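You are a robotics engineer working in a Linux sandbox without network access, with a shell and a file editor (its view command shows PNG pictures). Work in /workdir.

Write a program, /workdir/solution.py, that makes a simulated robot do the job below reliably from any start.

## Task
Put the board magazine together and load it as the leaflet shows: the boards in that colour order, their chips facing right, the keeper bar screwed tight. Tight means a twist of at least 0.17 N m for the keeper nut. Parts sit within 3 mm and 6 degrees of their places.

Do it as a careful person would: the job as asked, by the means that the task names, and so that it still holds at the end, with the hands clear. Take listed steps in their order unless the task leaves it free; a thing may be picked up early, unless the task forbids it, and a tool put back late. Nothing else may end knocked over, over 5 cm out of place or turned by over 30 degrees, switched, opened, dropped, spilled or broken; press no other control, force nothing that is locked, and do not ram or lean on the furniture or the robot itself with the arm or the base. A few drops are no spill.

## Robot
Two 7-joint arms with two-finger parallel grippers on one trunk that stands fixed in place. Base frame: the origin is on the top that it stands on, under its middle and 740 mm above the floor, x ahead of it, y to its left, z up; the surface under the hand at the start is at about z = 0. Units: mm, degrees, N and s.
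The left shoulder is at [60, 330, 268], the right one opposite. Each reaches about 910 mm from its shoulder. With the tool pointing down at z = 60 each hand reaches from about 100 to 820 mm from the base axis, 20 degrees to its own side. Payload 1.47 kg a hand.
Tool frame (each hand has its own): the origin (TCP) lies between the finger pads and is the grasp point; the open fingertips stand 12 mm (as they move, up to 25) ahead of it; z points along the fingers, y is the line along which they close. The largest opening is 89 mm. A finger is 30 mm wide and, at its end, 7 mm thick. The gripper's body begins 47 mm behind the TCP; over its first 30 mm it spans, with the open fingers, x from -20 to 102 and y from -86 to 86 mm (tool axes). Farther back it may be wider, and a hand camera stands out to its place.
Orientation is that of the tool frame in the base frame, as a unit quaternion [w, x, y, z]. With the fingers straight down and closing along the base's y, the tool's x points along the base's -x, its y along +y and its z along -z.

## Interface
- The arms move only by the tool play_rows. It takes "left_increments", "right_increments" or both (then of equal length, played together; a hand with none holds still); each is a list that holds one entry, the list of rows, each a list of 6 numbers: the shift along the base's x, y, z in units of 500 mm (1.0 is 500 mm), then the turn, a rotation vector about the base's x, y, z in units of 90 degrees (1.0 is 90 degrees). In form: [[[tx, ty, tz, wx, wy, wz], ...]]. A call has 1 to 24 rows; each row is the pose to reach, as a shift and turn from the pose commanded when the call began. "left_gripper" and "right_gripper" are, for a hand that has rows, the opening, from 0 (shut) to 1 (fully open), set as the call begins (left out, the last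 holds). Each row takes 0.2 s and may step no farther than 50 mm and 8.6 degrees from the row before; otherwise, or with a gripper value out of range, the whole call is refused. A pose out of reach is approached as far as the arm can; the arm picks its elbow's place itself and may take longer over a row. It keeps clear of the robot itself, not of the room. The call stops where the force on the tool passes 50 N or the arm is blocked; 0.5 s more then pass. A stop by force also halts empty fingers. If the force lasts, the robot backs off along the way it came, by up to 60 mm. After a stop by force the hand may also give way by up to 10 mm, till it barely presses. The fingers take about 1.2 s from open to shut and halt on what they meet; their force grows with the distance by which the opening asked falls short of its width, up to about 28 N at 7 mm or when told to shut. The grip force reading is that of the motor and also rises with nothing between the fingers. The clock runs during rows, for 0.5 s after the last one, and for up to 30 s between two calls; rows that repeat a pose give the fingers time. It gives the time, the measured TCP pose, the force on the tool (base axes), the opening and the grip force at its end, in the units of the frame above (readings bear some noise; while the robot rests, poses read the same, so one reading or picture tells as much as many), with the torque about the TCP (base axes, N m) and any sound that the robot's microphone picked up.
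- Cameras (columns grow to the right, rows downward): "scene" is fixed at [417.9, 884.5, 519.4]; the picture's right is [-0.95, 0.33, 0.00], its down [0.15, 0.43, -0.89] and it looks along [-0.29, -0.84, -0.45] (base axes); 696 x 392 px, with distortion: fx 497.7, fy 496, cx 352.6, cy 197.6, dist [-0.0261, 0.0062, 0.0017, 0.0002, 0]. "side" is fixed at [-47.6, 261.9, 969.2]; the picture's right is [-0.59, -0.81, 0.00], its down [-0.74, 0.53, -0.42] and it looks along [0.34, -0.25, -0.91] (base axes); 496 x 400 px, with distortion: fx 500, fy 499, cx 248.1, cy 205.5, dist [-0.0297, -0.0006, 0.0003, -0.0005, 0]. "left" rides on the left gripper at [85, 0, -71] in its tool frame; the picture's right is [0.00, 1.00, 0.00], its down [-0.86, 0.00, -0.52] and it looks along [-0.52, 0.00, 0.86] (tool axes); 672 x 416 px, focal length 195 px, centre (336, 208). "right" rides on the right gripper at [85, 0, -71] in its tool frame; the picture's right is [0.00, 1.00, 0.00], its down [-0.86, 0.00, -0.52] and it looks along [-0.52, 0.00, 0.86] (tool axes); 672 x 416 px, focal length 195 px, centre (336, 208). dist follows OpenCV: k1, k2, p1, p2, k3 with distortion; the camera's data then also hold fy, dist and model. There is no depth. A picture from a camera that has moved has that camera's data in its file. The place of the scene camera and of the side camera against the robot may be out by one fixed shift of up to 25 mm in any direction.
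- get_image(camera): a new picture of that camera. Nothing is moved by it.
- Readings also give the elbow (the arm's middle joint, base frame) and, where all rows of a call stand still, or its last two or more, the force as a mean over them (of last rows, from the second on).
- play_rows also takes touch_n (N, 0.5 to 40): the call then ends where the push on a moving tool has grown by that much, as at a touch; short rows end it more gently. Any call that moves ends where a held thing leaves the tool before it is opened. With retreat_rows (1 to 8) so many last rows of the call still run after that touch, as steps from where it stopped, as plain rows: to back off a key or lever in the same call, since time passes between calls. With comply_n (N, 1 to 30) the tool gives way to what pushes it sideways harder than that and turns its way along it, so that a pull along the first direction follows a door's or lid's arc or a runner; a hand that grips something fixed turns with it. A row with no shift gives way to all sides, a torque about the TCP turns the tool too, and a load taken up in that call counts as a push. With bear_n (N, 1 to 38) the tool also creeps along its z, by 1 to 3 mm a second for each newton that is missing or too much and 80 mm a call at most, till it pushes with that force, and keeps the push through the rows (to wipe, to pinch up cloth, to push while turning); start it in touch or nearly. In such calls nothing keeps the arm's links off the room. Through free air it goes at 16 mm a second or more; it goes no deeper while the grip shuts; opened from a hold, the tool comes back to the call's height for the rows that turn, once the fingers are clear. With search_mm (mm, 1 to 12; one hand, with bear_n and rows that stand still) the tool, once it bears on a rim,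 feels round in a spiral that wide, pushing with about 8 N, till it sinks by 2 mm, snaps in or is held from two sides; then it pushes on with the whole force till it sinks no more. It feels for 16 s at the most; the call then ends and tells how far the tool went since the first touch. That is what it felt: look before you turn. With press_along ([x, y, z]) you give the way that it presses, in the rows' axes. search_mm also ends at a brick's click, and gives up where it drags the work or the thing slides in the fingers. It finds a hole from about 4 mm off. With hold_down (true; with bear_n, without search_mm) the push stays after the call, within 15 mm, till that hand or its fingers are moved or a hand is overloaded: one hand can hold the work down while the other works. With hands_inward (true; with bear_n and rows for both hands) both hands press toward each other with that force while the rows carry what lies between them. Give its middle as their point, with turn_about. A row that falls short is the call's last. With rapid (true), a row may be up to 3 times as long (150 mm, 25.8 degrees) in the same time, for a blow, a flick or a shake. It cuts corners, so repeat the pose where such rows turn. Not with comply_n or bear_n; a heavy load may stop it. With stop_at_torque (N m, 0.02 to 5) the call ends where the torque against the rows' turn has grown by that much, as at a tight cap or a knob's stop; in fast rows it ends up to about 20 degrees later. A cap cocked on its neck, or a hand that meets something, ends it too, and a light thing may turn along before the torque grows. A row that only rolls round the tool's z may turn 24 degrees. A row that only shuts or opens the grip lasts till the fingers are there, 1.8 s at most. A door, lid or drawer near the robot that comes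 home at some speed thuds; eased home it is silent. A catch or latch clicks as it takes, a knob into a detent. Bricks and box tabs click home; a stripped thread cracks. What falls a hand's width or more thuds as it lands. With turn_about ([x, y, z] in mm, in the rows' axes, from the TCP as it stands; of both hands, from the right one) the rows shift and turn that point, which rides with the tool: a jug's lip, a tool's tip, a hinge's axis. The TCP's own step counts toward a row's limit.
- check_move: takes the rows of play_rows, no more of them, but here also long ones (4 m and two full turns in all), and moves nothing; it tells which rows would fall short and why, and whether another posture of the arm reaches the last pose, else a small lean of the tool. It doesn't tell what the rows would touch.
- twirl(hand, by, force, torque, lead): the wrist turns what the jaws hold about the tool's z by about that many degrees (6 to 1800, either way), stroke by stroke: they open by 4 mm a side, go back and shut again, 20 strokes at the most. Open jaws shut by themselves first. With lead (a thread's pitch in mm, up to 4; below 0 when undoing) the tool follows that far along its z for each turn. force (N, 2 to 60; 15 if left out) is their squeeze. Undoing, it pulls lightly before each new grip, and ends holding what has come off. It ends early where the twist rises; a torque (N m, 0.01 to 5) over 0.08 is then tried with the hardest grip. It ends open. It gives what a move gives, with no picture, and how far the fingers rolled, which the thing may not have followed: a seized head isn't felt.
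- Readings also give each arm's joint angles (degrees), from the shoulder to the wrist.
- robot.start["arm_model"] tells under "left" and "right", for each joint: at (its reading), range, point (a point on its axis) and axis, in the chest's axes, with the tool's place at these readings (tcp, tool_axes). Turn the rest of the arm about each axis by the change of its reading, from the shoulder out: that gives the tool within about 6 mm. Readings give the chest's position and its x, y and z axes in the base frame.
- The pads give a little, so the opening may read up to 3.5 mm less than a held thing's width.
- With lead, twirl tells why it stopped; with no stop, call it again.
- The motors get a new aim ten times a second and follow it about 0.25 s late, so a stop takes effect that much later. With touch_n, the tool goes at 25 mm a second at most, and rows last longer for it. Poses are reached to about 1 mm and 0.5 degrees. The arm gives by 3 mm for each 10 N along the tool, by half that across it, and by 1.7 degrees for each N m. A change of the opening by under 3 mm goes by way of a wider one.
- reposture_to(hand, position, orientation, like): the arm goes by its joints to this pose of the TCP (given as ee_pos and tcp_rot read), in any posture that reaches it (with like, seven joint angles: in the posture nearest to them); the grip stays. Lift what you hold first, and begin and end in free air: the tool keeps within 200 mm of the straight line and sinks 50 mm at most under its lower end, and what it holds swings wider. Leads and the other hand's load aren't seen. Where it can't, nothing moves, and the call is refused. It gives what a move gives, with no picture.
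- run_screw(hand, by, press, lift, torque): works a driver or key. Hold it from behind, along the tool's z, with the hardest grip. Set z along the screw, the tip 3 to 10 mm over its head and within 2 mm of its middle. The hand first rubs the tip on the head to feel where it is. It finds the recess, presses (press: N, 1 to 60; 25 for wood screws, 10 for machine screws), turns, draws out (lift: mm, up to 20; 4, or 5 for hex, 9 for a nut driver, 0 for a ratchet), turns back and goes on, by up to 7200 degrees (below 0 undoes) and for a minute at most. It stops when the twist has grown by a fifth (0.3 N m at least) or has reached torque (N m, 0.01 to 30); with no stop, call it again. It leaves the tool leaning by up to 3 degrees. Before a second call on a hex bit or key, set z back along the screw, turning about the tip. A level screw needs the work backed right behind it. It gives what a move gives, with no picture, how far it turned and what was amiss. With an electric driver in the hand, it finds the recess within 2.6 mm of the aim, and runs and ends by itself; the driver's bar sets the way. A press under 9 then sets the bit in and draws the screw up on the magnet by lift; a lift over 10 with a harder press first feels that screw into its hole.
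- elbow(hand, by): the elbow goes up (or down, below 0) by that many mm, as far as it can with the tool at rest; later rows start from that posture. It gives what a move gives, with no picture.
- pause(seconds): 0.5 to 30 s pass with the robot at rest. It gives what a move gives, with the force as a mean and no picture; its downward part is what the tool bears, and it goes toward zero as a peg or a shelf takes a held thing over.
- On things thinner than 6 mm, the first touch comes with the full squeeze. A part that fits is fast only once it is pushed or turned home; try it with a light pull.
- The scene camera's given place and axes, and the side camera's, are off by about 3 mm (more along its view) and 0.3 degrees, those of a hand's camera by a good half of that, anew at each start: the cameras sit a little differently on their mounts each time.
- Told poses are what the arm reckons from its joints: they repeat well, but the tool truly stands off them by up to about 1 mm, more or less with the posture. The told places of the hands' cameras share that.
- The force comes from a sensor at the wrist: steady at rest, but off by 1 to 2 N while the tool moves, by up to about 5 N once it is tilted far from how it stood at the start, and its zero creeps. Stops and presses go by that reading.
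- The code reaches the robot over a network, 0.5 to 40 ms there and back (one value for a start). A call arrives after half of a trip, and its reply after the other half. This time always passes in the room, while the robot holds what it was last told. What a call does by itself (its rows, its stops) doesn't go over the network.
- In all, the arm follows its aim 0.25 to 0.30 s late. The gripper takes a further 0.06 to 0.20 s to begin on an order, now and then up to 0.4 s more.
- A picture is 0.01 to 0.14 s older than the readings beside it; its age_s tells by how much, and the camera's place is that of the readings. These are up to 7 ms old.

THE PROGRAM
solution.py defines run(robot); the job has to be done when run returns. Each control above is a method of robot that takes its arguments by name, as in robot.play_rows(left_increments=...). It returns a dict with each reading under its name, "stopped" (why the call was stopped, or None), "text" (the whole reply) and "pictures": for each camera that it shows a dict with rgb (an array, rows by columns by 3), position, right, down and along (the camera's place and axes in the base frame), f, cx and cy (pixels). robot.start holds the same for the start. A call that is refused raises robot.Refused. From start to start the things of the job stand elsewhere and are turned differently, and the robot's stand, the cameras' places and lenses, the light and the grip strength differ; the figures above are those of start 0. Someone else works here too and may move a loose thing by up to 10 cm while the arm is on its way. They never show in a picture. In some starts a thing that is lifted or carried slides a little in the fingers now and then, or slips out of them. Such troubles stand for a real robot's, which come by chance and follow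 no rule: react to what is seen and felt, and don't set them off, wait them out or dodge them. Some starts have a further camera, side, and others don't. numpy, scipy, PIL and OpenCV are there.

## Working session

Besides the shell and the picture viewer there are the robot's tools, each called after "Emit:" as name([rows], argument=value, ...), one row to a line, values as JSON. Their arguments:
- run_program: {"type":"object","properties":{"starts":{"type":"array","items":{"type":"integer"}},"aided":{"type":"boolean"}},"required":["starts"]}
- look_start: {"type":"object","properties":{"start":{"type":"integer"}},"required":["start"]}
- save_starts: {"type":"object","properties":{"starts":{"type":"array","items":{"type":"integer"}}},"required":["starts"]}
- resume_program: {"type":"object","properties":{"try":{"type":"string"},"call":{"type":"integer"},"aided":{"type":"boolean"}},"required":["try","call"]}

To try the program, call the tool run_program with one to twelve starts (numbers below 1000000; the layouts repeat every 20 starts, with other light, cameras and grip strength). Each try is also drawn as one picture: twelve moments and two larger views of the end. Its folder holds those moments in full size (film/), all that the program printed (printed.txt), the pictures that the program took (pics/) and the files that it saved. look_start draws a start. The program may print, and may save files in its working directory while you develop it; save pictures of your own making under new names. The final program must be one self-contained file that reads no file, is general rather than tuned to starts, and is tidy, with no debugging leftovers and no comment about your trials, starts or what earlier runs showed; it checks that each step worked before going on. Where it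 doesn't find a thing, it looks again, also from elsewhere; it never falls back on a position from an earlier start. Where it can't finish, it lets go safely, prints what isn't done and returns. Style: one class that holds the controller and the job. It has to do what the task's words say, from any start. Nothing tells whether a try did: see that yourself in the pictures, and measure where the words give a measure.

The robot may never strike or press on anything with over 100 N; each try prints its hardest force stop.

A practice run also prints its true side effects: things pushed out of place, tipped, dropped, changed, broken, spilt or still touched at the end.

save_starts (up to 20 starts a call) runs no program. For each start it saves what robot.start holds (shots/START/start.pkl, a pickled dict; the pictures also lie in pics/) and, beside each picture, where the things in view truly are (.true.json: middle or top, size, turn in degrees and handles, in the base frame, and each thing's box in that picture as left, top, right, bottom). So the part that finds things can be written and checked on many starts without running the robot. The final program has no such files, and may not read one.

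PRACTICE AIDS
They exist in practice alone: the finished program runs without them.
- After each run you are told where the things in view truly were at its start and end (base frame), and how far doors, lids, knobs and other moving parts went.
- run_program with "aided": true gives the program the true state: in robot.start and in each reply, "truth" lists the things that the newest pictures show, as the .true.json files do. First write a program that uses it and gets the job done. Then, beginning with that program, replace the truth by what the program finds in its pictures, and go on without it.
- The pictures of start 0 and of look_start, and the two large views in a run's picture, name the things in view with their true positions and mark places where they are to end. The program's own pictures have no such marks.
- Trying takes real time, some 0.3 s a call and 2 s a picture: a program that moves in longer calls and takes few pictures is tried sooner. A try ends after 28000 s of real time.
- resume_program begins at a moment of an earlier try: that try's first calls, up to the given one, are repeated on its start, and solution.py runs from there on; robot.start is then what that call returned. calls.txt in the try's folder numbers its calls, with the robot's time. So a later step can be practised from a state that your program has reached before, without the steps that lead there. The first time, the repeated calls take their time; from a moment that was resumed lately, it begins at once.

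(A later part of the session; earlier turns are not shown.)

```bash
cd /workdir; for r in 281 284 287 289; do echo == $r; grep -nE -B7 -A5 "!! (travel|move)" runs/036_start$r/log.txt | grep -v "fit \|likeliest" | cut -c1-290; done
```

```text
== 281
578-  969.7   118   veto left [ 92.6  56.8 806.8] -> [ -81.8 -368.1   69.1] 44 left hand would fall short: row 20, 21, 22 (row 20: the arm would meet the other arm; short by 10.0 mm and 1.0 degrees; no clear posture reaches the last pose from here; it does with the tool turned by [-13.0, -
579-  969.7   118   veto left [ 92.6  56.8 806.8] -> [ -81.8 -368.1   69.1] 35 left hand would fall short: row 18 (row 18: the arm would meet the robot's body; short by 16.0 mm and 0.0 degrees; no clear posture reaches the last pose from here; it does with the tool turned by [-13.0, -7.0, 
580-  969.7   118   veto left [ 92.6  56.8 806.8] -> [ -81.8 -368.1   69.1] 47 left hand would fall short: row 24 (row 24: the arm would meet the robot's body; short by 20.0 mm and 0.0 degrees; no clear posture reaches the last pose from here; it does with the tool turned by [-13.0, -7.0, 
581-  969.7   118   veto left [ 92.6  56.8 806.8] -> [ -81.8 -368.1   69.1] 45 left hand would fall short: row 23 (row 23: the arm would meet the robot's body; short by 24.0 mm and 0.0 degrees; no clear posture reaches the last pose from here; it does with the tool turned by [-13.0, -7.0, 
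582-  969.7   118   veto left [ 92.6  56.8 806.8] -> [ -81.8 -368.1   69.1] 66 left hand would fall short: row 22 (row 22: the arm would meet the robot's body; short by 6.0 mm and 0.0 degrees; no clear posture reaches the last pose from here; it does with the tool turned by [-13.0, -7.0, 0
583-  969.7   119   veto left [ 92.6  56.8 806.8] -> [ -81.8 -368.1   69.1] 54 left hand would fall short: row 18 (row 18: the arm would meet the other arm; short by 15.0 mm and 0.0 degrees; no clear posture reaches the last pose from here; it does with the tool turned by [-13.0, -7.0, 0.0
584-  969.7   119   noroute left from [ 92.6  56.8 806.8] to [ -81.8 -368.1   69.1] [ 29. -35.   0.  78.   1.  72.  -0.] room 30 piece 0 vs beige [56.  0.  4.] 20 | [ 81.  33.  -0.  99.   0.  48. 111.] room 30 piece 19 vs unknown [-175.1 -450.3  155.7] 16.9 |
585:  969.7   119 !! travel the left hand has no free way
586-  969.7   119 LOCATE nut13
587-  977.7   119     l play_  [ -20.1 -346.4  203.4] F [1.0, 0.5, 0.8] op 88.8 [44, 7, 30, 126, 8, 18, 61]  
588-  979.5   119     l play_  [ -81.9 -321.8  108.9] F [1.2, 0.1, 0.8] op 88.8 [54, 14, 25, 134, -1, 9, 78]  
589-  980.6   119     l repos {'optional': True} [ -82.1 -322.   108.8] F [0.9, -0.4, 0.6] op 88.8 [78, 12, 3, 133, 19, 10, 63]  
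590-  980.6   119   look 111 l True [   3.2 -292.1  174.1] kit [234.26 118.32  -0.86   0.15   0.07  -0.05]
== 284
568-  952.0   101   veto left [ 91.5  56.5 806.7] -> [-139.4 -339.1   63.8] 34 left hand would fall short: row 17 (row 17: the arm would meet the robot's body; short by 24.0 mm and 0.0 degrees; no clear posture reaches the last pose from here)
569-  952.0   101   veto left [ 91.5  56.5 806.7] -> [-139.4 -339.1   63.8] 38 left hand would fall short: row 19 (row 19: the arm would meet the robot's body; short by 13.0 mm and 0.0 degrees; no clear posture reaches the last pose from here)
570-  952.0   101   veto left [ 91.5  56.5 806.7] -> [-139.4 -339.1   63.8] 51 left hand would fall short: row 17 (row 17: the arm would meet the robot's body; short by 26.0 mm and 0.0 degrees; no clear posture reaches the last pose from here)
571-  952.0   101   veto left [ 91.5  56.5 806.7] -> [-139.4 -339.1   63.8] 46 left hand would fall short: row 23 (row 23: the arm would meet the robot's body; short by 9.0 mm and 0.0 degrees; no clear posture reaches the last pose from here)
572-  952.0   102   veto left [ 91.5  56.5 806.7] -> [-139.4 -339.1   63.8] 50 left hand would fall short: row 17 (row 17: the arm would meet the robot's body; short by 41.0 mm and 0.0 degrees; no clear posture reaches the last pose from here)
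573-  952.0   102   veto left [ 91.5  56.5 806.7] -> [-139.4 -339.1   63.8] 46 left hand would fall short: row 23 (row 23: the arm would meet the robot's body; short by 11.0 mm and 0.0 degrees; no clear posture reaches the last pose from here)
574-  952.0   102   noroute left from [ 91.5  56.5 806.7] to [-139.4 -339.1   63.8] [ 29. -35.   0.  78.   1.  72.  -0.] room 30 piece 0 vs beige [56.  0.  4.] 20 | [ 77.  32.   1. 103.  30.  55.  59.] room 30 piece 7 vs unknown [-175.3 -449.7  157.3] 14.8 |
575:  952.0   102 !! travel the left hand has no free way
576-  952.0   102 LOCATE nut14
577-  952.0   102 park right
578-  960.1   102     l play_  [ -92.7 -329.   198.3] F [0.3, 0.4, -0.1] op 88.8 [38, 2, 43, 134, -2, 15, 79]  
579-  961.9   102     l play_  [-164.5 -292.8  109. ] F [0.3, 0.1, -0.3] op 88.8 [50, 9, 35, 141, -21, 7, 105]  
580-  963.4   102     l repos {'optional': True} [-164.6 -293.1  109. ] F [0.4, 0.2, -0.3] op 88.8 [87, 7, 2, 142, 3, 6, 86]  
== 287
593-  997.3   123   veto left [ 91.4   5.6 806.3] -> [-130.8 -406.3   63.9] 47 left hand would fall short: row 24 (row 24: the arm would meet the robot's body; short by 21.0 mm and 0.0 degrees; no clear posture reaches the last pose from here)
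594-  997.3   123   veto left [ 91.4   5.6 806.3] -> [-130.8 -406.3   63.9] 41 left hand would fall short: row 21 (row 21: the arm would meet the robot's body; short by 45.0 mm and 0.0 degrees; no clear posture reaches the last pose from here)
595-  997.3   123   veto left [ 91.4   5.6 806.3] -> [-130.8 -406.3   63.9] 45 left hand would fall short: row 23 (row 23: the arm would meet the robot's body; short by 40.0 mm and 0.0 degrees; no clear posture reaches the last pose from here)
596-  997.3   123   veto left [ 91.4   5.6 806.3] -> [-130.8 -406.3   63.9] 43 left hand would fall short: row 22 (row 22: the arm would meet the robot's body; short by 33.0 mm and 0.0 degrees; no clear posture reaches the last pose from here)
597-  997.3   123   veto left [ 91.4   5.6 806.3] -> [-130.8 -406.3   63.9] 58 left hand would fall short: row 12, 13, 14, 15, 16, 20 (row 12: the arm would meet the robot's body; short by 36.0 mm and 5.0 degrees; no clear posture reaches the last pose from here)
598-  997.3   124   veto left [ 91.4   5.6 806.3] -> [-130.8 -406.3   63.9] 45 left hand would fall short: row 23 (row 23: the arm would meet the robot's body; short by 14.0 mm and 0.0 degrees; no clear posture reaches the last pose from here)
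599-  997.3   124   noroute left from [ 91.4   5.6 806.3] to [-130.8 -406.3   63.9] [ 28. -35.   0.  78.   1.  72.  -1.] room 30 piece 0 vs beige [56.  0.  4.] 20 | [76. 34.  1. 98. 29. 57. 89.] room 30 piece 19 vs unknown [-177.4 -499.7  157.3] 18.6 |
600:  997.3   124 !! travel the left hand has no free way
601-  997.3   124 LOCATE nut14
602- 1006.3   124     r play_  [-145.8 -330.3  130.7] F [-1.5, 0.4, -0.3] op 88.8 [41, -48, 42, 163, 23, 78, 57]  
603- 1007.6   124     r play_  [-155.3 -359.3  109.2] F [-1.6, -0.1, -0.7] op 88.8 [43, -48, 45, 167, 24, 79, 60]  
604- 1009.1   124     r repos {'optional': True} [-155.4 -359.4  108.9] F [-1.5, 0.1, -0.8] op 88.8 [82, -36, 3, 168, -1, 73, 84]  
605- 1009.1   124   look 113 r True [ -67. -332.  173.] kit [233.64 170.84  -0.1    0.01  -0.     0.16]
== 289
595- 1016.7   118     l play_  [ -57.9 -354.2   95.3] F [-0.1, -0.6, 0.0] op 41.8 [62, 31, 19, 100, -12, 52, -136]  
596- 1017.8   118     l repos {'optional': True} [ -57.9 -354.1   95. ] F [0.0, -0.5, 0.2] op 41.8 [76, 29, 3, 100, -2, 51, -143]  
598- 1017.8   118   look 116 l True [-121.9 -299.2  164.8] kit [232.07 119.54  -0.18   0.07   0.08   0.15]
600- 1020.1   119     l play_  [ -58.7 -353.9   53.1] F [0.1, -0.4, 0.1] op 41.8 [75, 33, 4, 102, -3, 46, -142]  
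601- 1021.6   119     l play_ {'touch_n': 6} [ -58.1 -353.9   42.2] F [0.0, -0.7, 0.0] op 41.8 [75, 34, 4, 102, -3, 44, -142]  
602: 1021.6   119 !! move the left arm did not get there: it fell short goal [ -58.3 -354.    35.7   66.   167.5    0. ] at [ -58.1 -353.9   42.2  -65.8 -167.5   -0.3] [  75.   34.    4.  102.   -3.   44. -142.] [ 29. -35.   0.  78.   1.  72.  -1.] t: 1021.6 left_ee_pos: [174.9, -234.6, 41
603- 1021.6   126 take nut14 left cost 4.7 op 42 w 24 tip [ 0.  0. -7.] z [ -0.   0. -10.] x [ 9.6  2.9 -0. ]
604- 1021.6   126 park right
605- 1034.0   126     l play_  [ -58.4 -354.   267.2] F [-0.5, -0.5, -0.1] op 41.8 [85, 20, -8, 85, 3, 75, -42]  
606- 1039.0   126     l play_  [ -57.5 -354.6  225.8] F [-0.3, -0.1, 0.3] op 41.8 [100, 23, -26, 89, 11, 70, 89]  
607- 1040.5   126     l play_  [ -59.  -353.2   94.5] F [0.2, -0.4, 0.3] op 41.8 [99, 31, -24, 101, 16, 52, 86]  
```

```bash
cd /workdir; cat build.sh; ./build.sh final; cp solution.py final_037.py; python -m pyflakes solution.py 2>&1 | head; grep -nE "open\(|pickle|import |truth|debug|TODO|start [0-9]" solution.py; grep -c "^class " solution.py
cat src/c_vision.py
```

```text
#!/bin/bash
cd /workdir
if [ "$1" = final ]; then cat src/[a-z]_*.py > solution.py; else cat src/[a-z]_*.py $2 debug_tail.py > solution.py; fi
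python3 -c "import ast;ast.parse(open('solution.py').read())"; wc -l solution.py
1912 solution.py
python3.13: No module named pyflakes
7:from functools import lru_cache
8:from itertools import islice, product, takewhile
9:from types import SimpleNamespace
11:import cv2
12:import numpy as np
13:from scipy.optimize import least_squares
14:from scipy.spatial.transform import Rotation
1


# ---------------------------------------------------------------- pictures

def tint(rgb):
    """Lightness and two colour ratios, as logarithms: shade and colour cast drop out of their differences."""
    red, green, blue = np.moveaxis(np.asarray(rgb, np.float32) + 12, -1, 0)
    return np.stack([0.35 * np.log(red + green + blue), np.log(red / green), np.log((red + green) / (2 * blue))], -1)


TINT = {paint: tint(rgb) for paint, rgb in PAINT.items()}


def white_of(picture):
    """The colour in which a hand's camera shows the white gripper at the picture's lower edge."""
    middle = picture['rgb'].shape[1] // 2
    return np.median(picture['rgb'][-45:-5, middle - 100:middle + 100].reshape(-1, 3), 0) + 1


def make_view(picture, white):
    """A hand camera's picture, balanced on the colour in which that camera shows white."""
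    rgb = (picture['rgb'] * np.clip(white.mean() / white, 0.8, 1.25)).astype(np.float32)
    told = squared(frame(*(picture[key] for key in ('position', 'right', 'down', 'along'))))
    return SimpleNamespace(rgb=rgb, tint=tint(rgb), focal=picture['f'], told=told,
                           centre=np.array([picture['cx'], picture['cy']]) - 0.5)


def project(view, points):
    """The pixels of points, and their depths."""
    local = (points - view.pose[:3, 3]) @ view.pose[:3, :3]
    return view.centre + view.focal * local[..., :2] / np.maximum(local[..., 2:], 1), local[..., 2]


def rays_through(view, pixels):
    """The rays through pixels, each one unit deep."""
    return np.column_stack([(pixels - view.centre) / view.focal, np.ones(len(pixels))]) @ view.pose[:3, :3].T


def in_picture(view, pixels, margin=4):
    return ((pixels > margin) & (pixels < np.array(view.rgb.shape[1::-1]) - 1 - margin)).all(-1)


def sample(image, pixels):
    grid = pixels.reshape(len(pixels), -1, 2).astype(np.float32)
    values = cv2.remap(image, grid, None, cv2.INTER_LINEAR, borderMode=cv2.BORDER_REPLICATE)
    return values.reshape(pixels.shape[:-1] + image.shape[2:])


def silhouette(eye, piece, spacing):
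    """Points on the outline of one solid, with the outline's direction there."""
    edges = EDGES[bool(piece['round'])]
    facing = edges[:, 2:] @ moved(inverse(piece['box']), eye) > 1
    ends = moved(piece['box'], edges[facing[:, 0] != facing[:, 1], :2])
    span = ends[:, 1] - ends[:, 0]
    counts = np.maximum(np.round(length(span, axis=1) / spacing).astype(int), int(piece['round']))
    share = np.concatenate([[]] + [(np.arange(n) + 0.5) / max(n, 1) for n in counts])
    edge = np.repeat(np.arange(len(ends)), counts)
    return ends[edge, 0] + share[:, None] * span[edge], unit(span)[edge]


def outline(view, solids, others, spacing):
    """The points of the solids' outlines that are in sight: for each its place, its pixel, the outward direction
    there and the change of tint that is expected across it, which is zero where a paint meets its like."""
    eye, scene = view.pose[:3, 3], joined(solids, others, view.robot)
    found = [silhouette(eye, piece, spacing) for piece in solids]
    points, along = (np.vstack(column) for column in zip(*found))
    owner = np.repeat(np.arange(len(solids)), [len(f[0]) for f in found])
    pixels, depth = project(view, points)
    keep = (depth > 20) & in_picture(view, pixels) & (solids['paint'][owner] != 'steel')
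    points, along, owner, pixels, depth = (a[keep] for a in (points, along, owner, pixels, depth))
    normal = unit(project(view, points + along)[0] - pixels)[:, ::-1] * (1, -1)
    inward = project(view, 0.98 * points + 0.02 * solids['box'][owner, :3, 3])[0] - pixels
    normal *= -np.sign((inward * normal).sum(1, keepdims=True))
    probes = np.vstack([pixels - 1.2 * normal, pixels + 1.5 * normal, pixels])
    reach, hit = (a.reshape(3, -1) for a in cast(eye, rays_through(view, probes), scene))
    paints = np.append(scene['paint'], 'room')
    tints = np.array([TINT.get(paint, TINT['room']) for paint in paints])
    contrast = tints[owner] - tints[hit[1]]
    contrast[(np.abs(contrast[:, 0]) < 0.11) | (hit[1] < 0) | (paints[hit[1]] == 'unknown'), 0] = 0
    distinct = length(contrast, axis=1) > np.where(paints[hit[1]] == 'unknown', 0.3, 0.08)
    crease = (hit[1] >= 0) & (hit[1] < len(solids)) & (paints[hit[1]] == paints[owner])
    keep = ((paints[hit[0]] == paints[owner]) & (hit[0] >= 0) & (hit[0] < len(solids)) & (reach[2] > depth - 1.5)
            & (distinct | crease))
    return points[keep], pixels[keep], normal[keep], contrast[keep]


def profiles(image, pixels, normal, offsets):
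    """The image along short lines across an outline: at the offsets, and at two more half pixels on either side."""
    wider = np.r_[offsets[0] - (1, 0.5), offsets, offsets[-1] + (0.5, 1)]
    line = pixels[:, None] + wider[:, None] * normal[:, None]
    sideways = (normal[:, ::-1] * (1, -1))[:, None]
    return sum(sample(image, line + k * sideways) for k in (-1.2, 0, 1.2)) / 3


def edge_profiles(view, pose, solids, others, offsets, spacing):
    """Across each outline point: how well the picture shows the expected edge at each offset (pixels), how
    sharply it changes there, and how far the point moves across for each part of a small twist of the pose."""
    found = outline(view, placed(pose, solids), others, spacing)
    points, pixels, normal, contrast = (column[found[3].any(1)] for column in found)
    if not len(points):
        return np.zeros((0, len(offsets))), np.zeros((0, len(offsets))), np.zeros((0, 6))
    tints, rgb = (profiles(image, pixels, normal, offsets) for image in (view.tint, view.rgb))
    match = np.einsum('nsc,nc->ns', tints[:, :-4] - tints[:, 4:], contrast / (contrast ** 2).sum(1, keepdims=True))
    sharpness = length(rgb[:, 1:-3] - rgb[:, 3:-1], axis=2)
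    depth = project(view, points)[1][:, None]
    across = np.column_stack([normal * view.focal, -((pixels - view.centre) * normal).sum(1)]) / depth
    across = across @ view.pose[:3, :3].T @ pose[:3, :3]
    return match, sharpness, np.hstack([across, np.radians(np.cross(moved(inverse(pose), points), across))])


def best_twist(match, slopes, offsets, spread):
    """Searches the twists within about twice the spread for the one that lays most points on edges."""
    random = np.random.default_rng(0)
    some = random.permutation(len(match))[:350]
    match, slopes = np.clip(match[some] / 0.5, 0, 1).astype(np.float32), slopes[some]
    best = np.zeros((1, 6))
    for scale, blur in ((1.0, 3.0), (0.45, 2.0), (0.2, 1.2), (0.08, 0.6)):
        soft = cv2.GaussianBlur(match, (25, 1), blur)
        tried = np.vstack([best, best[random.integers(len(best), size=1200)]
                           + random.normal(size=(1200, 6)) * spread * scale])
        index = np.clip(np.round((tried @ slopes.T - offsets[0]) * 2).astype(int), 0, len(offsets) - 1)
        score = soft[np.arange(len(soft)), index].mean(1) - 0.002 * ((tried / spread) ** 2).sum(1)
        best = tried[np.argsort(-score)[:12]]
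    return best[0]


def fit_pose(views, solids, others, guess, spread, pivot=None, spacing=2.0):
    """Moves solids from a guessed pose till their outline lies on the edges in the views. The spread tells how far
    the guess may be out (mm and degrees), in its own frame or the pivot's. Also gives the share of the outline seen."""
    pose = pivot = guess if pivot is None else pivot
    solids, spread = placed(inverse(pivot) @ guess, solids), np.array(spread, float)
    for reach, window in ((30, None), (6, 2.5), (4, 1.5)):
        offsets = np.arange(-reach, reach + 0.1, 0.5)
        match, sharpness, slopes = (np.vstack(column) for column in zip(
            *(edge_profiles(view, pose, solids, others, offsets, spacing) for view in views)))
        if len(match) < 12:
            return guess, 0.0
        if window is None:
            pose = pose @ twist(best_twist(match, slopes, offsets, spread))
            continue
        rows, change, so_far = np.arange(len(match)), np.zeros(6), untwist(inverse(pivot) @ pose)
        for _ in range(4):
            peak = np.where(np.abs(offsets - (slopes @ change)[:, None]) <= window, match, -9).argmax(1)
            seen = match[rows, peak] > 0.15
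            close = np.abs(offsets - offsets[peak, None]) <= 1
            peak = np.clip(np.where(close, sharpness, -1).argmax(1), 1, len(offsets) - 2)
            before, top, after = (sharpness[rows, peak + k] for k in (-1, 0, 1))
            bend = np.minimum(before - 2 * top + after, -1e-6)
            found = offsets[peak] + np.clip(0.25 * (before - after) / bend, -0.25, 0.25)
            for _ in range(3):
                weight = seen / (1 + ((found - slopes @ change) / (0.3 * window)) ** 2) / 0.8 ** 2
                change = np.linalg.solve((slopes.T * weight) @ slopes + np.diag(spread ** -2),
                                         slopes.T @ (weight * found) - so_far / spread ** 2)
        pose = pose @ twist(change)
    return pose @ inverse(pivot) @ guess, float(np.mean(seen & (np.abs(found - slopes @ change) < 1.0)))


def misfit(tints, expected):
    """From 0 to 1: how unlike the expected tint these are, with allowance for light and shade. Glare makes
    a dark paint much lighter and a strong one paler; bright steel may mirror something dark."""
    darkness, hue = np.maximum(2 - expected[..., 0], 0), expected[..., 1:]
    strength = length(hue, axis=-1)
    palest = np.where(strength > 0.5, 0.5, 1)
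    share = np.clip((tints[..., 1:] * hue).sum(-1) / np.maximum(strength, 0.01) ** 2, palest, 1)
    lighter = tints[..., 0] - expected[..., 0]
    shade = np.where(expected[..., 0] < TINT['bright'][0], 0.27, 0.47)
    light = np.maximum(np.maximum(lighter - 0.17 - 0.6 * darkness, -lighter - shade), 0) / 0.1
    allowed = 0.09 + 0.5 * share * strength + 0.33 * darkness
    colour = length(tints[..., 1:] - share[..., None] * hue, axis=-1) / allowed
    return np.minimum(light ** 2 + colour ** 2, 1)


def find_kit(view):
    """The kit's rough place in the frame of the view's pose, by sliding its colours over the table."""
    cell, reach = 5, 400
    x, y = np.mgrid[-350:950:cell, -900:900:cell]
    pixels, depth = project(view, np.stack([x, y, np.full_like(x, 15)], -1))
    tints, seen = sample(view.tint, pixels), in_picture(view, pixels) & (depth > 20)
    gain = {paint: ((misfit(tints, TINT['table']) - misfit(tints, TINT[paint]) - 0.4) * seen).astype(np.float32)
            for paint in ('beige', 'grey', 'foam')}
    across = np.mgrid[-reach:reach:cell, -reach:reach:cell]
    rays = np.column_stack([*across.reshape(2, -1), np.full(across[0].size, -1e5)])
    found = []
    for yaw in range(-40, 41, 2):
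        hit = cast((0, 0, 1e5), rays, placed(turn(z=yaw), KIT))[1].reshape(across[0].shape)
        paints = np.append(KIT['paint'], 'table')[hit]
        score = sum(cv2.matchTemplate(gain[paint], np.float32(paints == paint), cv2.TM_CCORR) for paint in gain)
        best = np.unravel_index(score.argmax(), score.shape)
        found.append((score[best], x[best] + reach, y[best] + reach, yaw))
    return shift(*max(found)[1:3]) @ turn(z=max(found)[3])


def calibrate(views):
    """How the camera truly sits on its mount: the correction with which the kit stands still in all views."""
    def errors(unknown):
        mount, kit = twist(unknown[:6]), shift(*unknown[6:8]) @ turn(z=unknown[8])
        misses = np.array([untwist(inverse(view.told @ mount) @ kit @ view.pose) for view in views])
        return np.append(unknown[:6] / (2, 2, 3, 0.25, 0.25, 0.25), misses / (0.8, 0.8, 0.8, 0.12, 0.12, 0.12))

    kit = views[0].told @ inverse(views[0].pose)
    return twist(least_squares(errors, np.r_[np.zeros(6), kit[:2, 3], heading(kit)], loss='soft_l1').x[:6])


def blobs(mask, least):
    """The middles of the patches of a mask, the largest first."""
    _, _, stats, middles = cv2.connectedComponentsWithStats(mask.astype(np.uint8))
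    order = 1 + np.argsort(-stats[1:, cv2.CC_STAT_AREA])
    return middles[order[stats[order, cv2.CC_STAT_AREA] >= least]]


def colour_at(view, points):
    """The paint of a board or a plate that shows at these points, or None."""
    pixels, depth = project(view, points)
    if not (in_picture(view, pixels) & (depth > 20)).all():
        return None
    hue = np.median(sample(view.tint, pixels), 0)[1:]
    paint = max((*COLOURS, 'yellow'), key=lambda paint: unit(TINT[paint][1:]) @ hue)
    return paint if unit(TINT[paint][1:]) @ hue > max(0.25, 0.85 * length(hue)) else None


def read_leaflet(view):
    """Finds the leaflet's plan of the magazine by its two red nuts. Gives the leaflet's pose and the boards'
    colours from left to right, or None."""
    sheet = shift(z=4) @ turn(y=-LEAFLET_LEAN)
    plan = shift(PLAN_HEIGHT, PLAN_Y) @ np.diag([PLAN_SCALE, PLAN_SCALE, 1, 1])
    middle, eye = (sheet @ plan)[:3, 3], view.pose[:3, 3]
    rays = rays_through(view, blobs(view.tint[..., 1] > 0.5, 20))
    spots = [eye + ray * (middle[2] - eye[2]) / ray[2] for ray in rays if ray[2] < -0.1]
    for left, right in ((a, b) for a in spots for b in spots if a[1] - b[1] > 90):
        scale = length(left - right) / (2 * STUD_Y * PLAN_SCALE)
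        if abs(scale - 1) > 0.08:
            continue
        left, right = (eye + (spot - eye) / scale for spot in (left, right))
        along = unit(left - right)
        leaflet = frame((left + right) / 2, np.cross(along, (0, 0, 1)), along, (0, 0, 1)) @ shift(*-middle)
        colours = [colour_at(view, moved(leaflet @ sheet @ plan, [(s * x, y, 0) for s in SIDES for x in range(15, 27)]))
                   for y in GROOVES]
        if all(colour in COLOURS for colour in colours):
            return leaflet @ shift(z=4 - leaflet[2, 3]), colours
    return None


def compare(view, known, sought):
    """Notes in the view how far away the known things are at each pixel, and how unlike them the pixel looks.
    On wide level faces smaller changes tell, and a pixel that looks like the rest of its face counts below zero.
    The leaflet is left out where its drawings could pass for the kind of part that is sought."""
    stride, scene, (height, width) = 4, joined(known, view.robot), view.rgb.shape[:2]
    rows, columns = np.mgrid[stride / 2:height:stride, stride / 2:width:stride] - 0.5
    rays = rays_through(view, np.column_stack([columns.ravel(), rows.ravel()]))
    reach, hit = (np.concatenate(column).reshape(rows.shape) for column in zip(
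        *(cast(view.pose[:3, 3], some, scene) for some in np.array_split(rays, 8))))
    paints, reach = np.append(scene['paint'], 'unknown')[hit], np.minimum(reach, 2000)
    paints[(reach > 900) | (paints == 'steel') | (paints == 'paper') & (sought not in (BOARD, PLATE))] = 'unknown'
    level = view.pose[2, 3] + reach * rays[:, 2].reshape(rows.shape) > scene['box'][hit, 2, 2:].sum(-1) - 0.1

    def enlarged(coarse):
        return cv2.resize(coarse.astype(np.float32), (width, height), interpolation=cv2.INTER_NEAREST)

    view.depth, view.odd = enlarged(reach), np.ones((height, width), np.float32)
    for paint in np.unique(paints):
        near = cv2.dilate(enlarged(paints == paint), np.ones((7, 7))) > 0
        view.odd[near] = np.minimum(view.odd[near], misfit(view.tint[near], TINT[paint]) if paint in TINT else 0)
    smooth = cv2.blur(view.tint, (3, 3))
    for paint in ('table', 'beige', 'grey', 'foam'):
        face = cv2.erode(enlarged((paints == paint) & level), np.ones((7, 7))) > 0
        bare = smooth[face & (view.odd < 0.7)]
        if len(bare) > 300:
            change = smooth[face] - np.median(bare[bare[:, 0] >= np.percentile(bare[:, 0], 65)], 0)
            darker = np.minimum(-change[:, 0] / 0.07, 1.7) * (paint == 'grey' and sought is WALL)
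            unlike = np.maximum(length(change[:, 1:], axis=1) / 0.07, darker)
            view.odd[face] = np.clip(1.4 * np.maximum(unlike, 1 + view.odd[face] ** 2) - 1.8, -0.4, 1)


def evidence(views, solids):
    """In pixels: how much better the solids explain what the compared views show than the known things do."""
    total, tints = 0.0, np.array([TINT[paint] for paint in solids['paint']])
    for view in views:
        corners, depth = project(view, moved(solids['box'], EDGES[False][:, 0]).reshape(-1, 3))
        low, high = np.clip([corners.min(0), corners.max(0) + 1], 0, view.rgb.shape[1::-1]).astype(int)
        rows, columns = np.mgrid[low[1]:high[1], low[0]:high[0]].reshape(2, -1)
        if len(rows) and depth.min() > 5:
            reach, hit = cast(view.pose[:3, 3], rays_through(view, np.column_stack([columns, rows])), solids)
            gain = view.odd[rows, columns] - misfit(view.tint[rows, columns], tints[hit])
            total += gain[(reach < view.depth[rows, columns] + 5) & (solids['paint'][hit] != 'steel')].sum()
    return total


def surface(piece, random, count=90):
    """Points spread over a solid's surface, with outward normals as long as the area that each stands for."""
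    half = length(piece['box'][:3, :3], axis=0)
    areas = 8 * half.prod() / half
    axis = random.choice(3, count, p=areas / areas.sum())
    points = random.uniform(-1, 1, (count, 3))
    normals = np.eye(3)[axis] * np.sign(points)
    points = np.where(normals, normals, points)
    if piece['round']:
        points[:, :2] = unit(points[:, :2]) * np.abs(points[:, :2]).max(1, keepdims=True)
        normals[axis < 2] = points[axis < 2] * (1, 1, 0)
    return moved(piece['box'], points), normals * areas.sum() / count


def search_poses(views, bulk):
    """Rough poses for one solid anywhere in the compared views: a swarm of poses closes in on the
    unexplained pixels of its colour. Gives the best few that differ."""
    random = np.random.default_rng(0)
    points, normals = surface(bulk, random)
    gains = [view.odd - misfit(view.tint, TINT[bulk['paint']]) for view in views]
    seeds = []
    for view, gain in zip(views, gains):
        rows, columns = np.nonzero(cv2.erode(gain, np.ones((3, 3))) > 0.4)
        rays = rays_through(view, np.column_stack([columns, rows]))
        seeds.append(view.pose[:3, 3] + rays * view.depth[rows, columns, None]
                     - rays / np.maximum(-rays[:, 2:], 0.3) * random.exponential(20, (len(rays), 1)))
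    seeds = np.vstack(seeds)
    if len(seeds) < 8:
        return []

    def scores(poses):
        at, outward = moved(poses, points), normals @ poses[:, :3, :3].swapaxes(1, 2)
        total = -20.0 * np.maximum(-at[..., 2].min(1), 0) - 2.0 * poses[:, 2, 3]
        for view, gain in zip(views, gains):
            pixels, depth = project(view, at)
            facing = np.maximum((outward * (view.pose[:3, 3] - at)).sum(2), 0)
            area = facing * view.focal ** 2 / np.maximum(depth, 60) ** 3
            shown = in_picture(view, pixels) & (depth > 20) & (depth < sample(view.depth, pixels) + 5)
            total += (sample(gain, pixels) * area * shown).sum(1)
        return total

    def random_poses(turns, places):
        poses = np.tile(np.eye(4), (len(places), 1, 1))
        poses[:, :3, :3], poses[:, :3, 3] = turns.as_matrix(), places
        return poses

    angles = random.uniform(0, 360, (3000, 3))
    angles[:2000, 1] = 90 * random.integers(2, size=2000)
    angles[:1500, 2] = 0
    places = seeds[random.integers(len(seeds), size=3000)]
    swarm = random_poses(Rotation.from_euler('ZXY', angles, degrees=True), places)
    swarm = swarm[np.argsort(-scores(swarm))[:150]]
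    for scale in np.geomspace(1, 0.06, 18):
        steps = random.normal(size=(len(swarm) * 12, 6)) * scale * (12, 12, 12, 20, 20, 20)
        steps[::12] = 0
        tried = np.repeat(swarm, 12, 0) @ random_poses(Rotation.from_rotvec(steps[:, 3:], degrees=True), steps[:, :3])
        score = scores(tried).reshape(-1, 12)
        best = (12 * np.arange(len(swarm)) + score.argmax(1))[np.argsort(-score.max(1))]
        swarm = tried[best[:max(30, int(0.85 * len(best)))]]
    different = []
    for pose in swarm:
        if all(length((pose - other)[:3, 3]) > 12 or np.abs(np.diag(pose[:3, :3].T @ other[:3, :3])).max() < 0.96
               for other in different):
            different.append(pose)
    return different[:5]


def ranked_fits(views, solids, known, guesses, spread, pivot=None):
    """Fits the solids from each guessed pose. For each it gives the pose, the share of its outline that is seen
    and its evidence; first for the one that explains the compared views best."""
    fits = [fit_pose(views, solids, known, guess, spread, pivot) for guess in guesses]
    return sorted(((pose, seen, evidence(views, placed(pose, solids))) for pose, seen in fits),
                  key=lambda fit: -fit[2] * (1 + fit[1]))


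def settled_bar(views, known, rests):
    """The bar's pose, from the ways in which it may rest. Its roll is hard to see, so a lower rest counts for more."""
    fits = [ranked_fits(views, bar_solids(lean_of(rest)), known, [rest], (6, 1, 0.7, 1, 0.5, 0.5))[0] for rest in rests]
    pose = max(fits, key=lambda fit: fit[2] * (1 + fit[1]) * 0.96 ** fit[0][2, 3])[0]
    return pose if pose[1, 0] > 0 else pose @ turn(z=180)


def edge_score(views, solids, known):
    """How well the details of the solids show: an outline point counts for them where the picture changes as
    expected and against them where it does not; a crease within one paint counts where it shows."""
    total = 0.0
    for view in views:
        _, pixels, normal, contrast = outline(view, solids, known, 2.0)
        if len(pixels):
            tints = profiles(view.tint, pixels, normal, np.arange(-1, 1.1, 0.5))
            change, size = tints[:, :-4] - tints[:, 4:], length(contrast, axis=1)
            along = np.einsum('nsc,nc->ns', change, unit(contrast))
            match = (along - 0.8 * length(change - along[..., None] * unit(contrast)[:, None], axis=2)).max(1)
            total += np.clip(match[size > 0] / size[size > 0] / 0.1 - 1, -1, 1).sum()
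            total += np.clip(np.abs(change[size == 0, :, 0]).max(1) / 0.02 - 1, 0, 1).sum()
    return total


def best_by_edges(views, solids, known, guesses, spread, pivot):
    """Fits the solids from guesses that fill much the same space. Gives the pose whose details show best,
    and the share of its outline that is seen."""
    fits = [fit_pose(views, solids, known, guess, spread, pivot) for guess in guesses]
    return max(fits, key=lambda fit: edge_score(views, placed(fit[0], solids), known))
```

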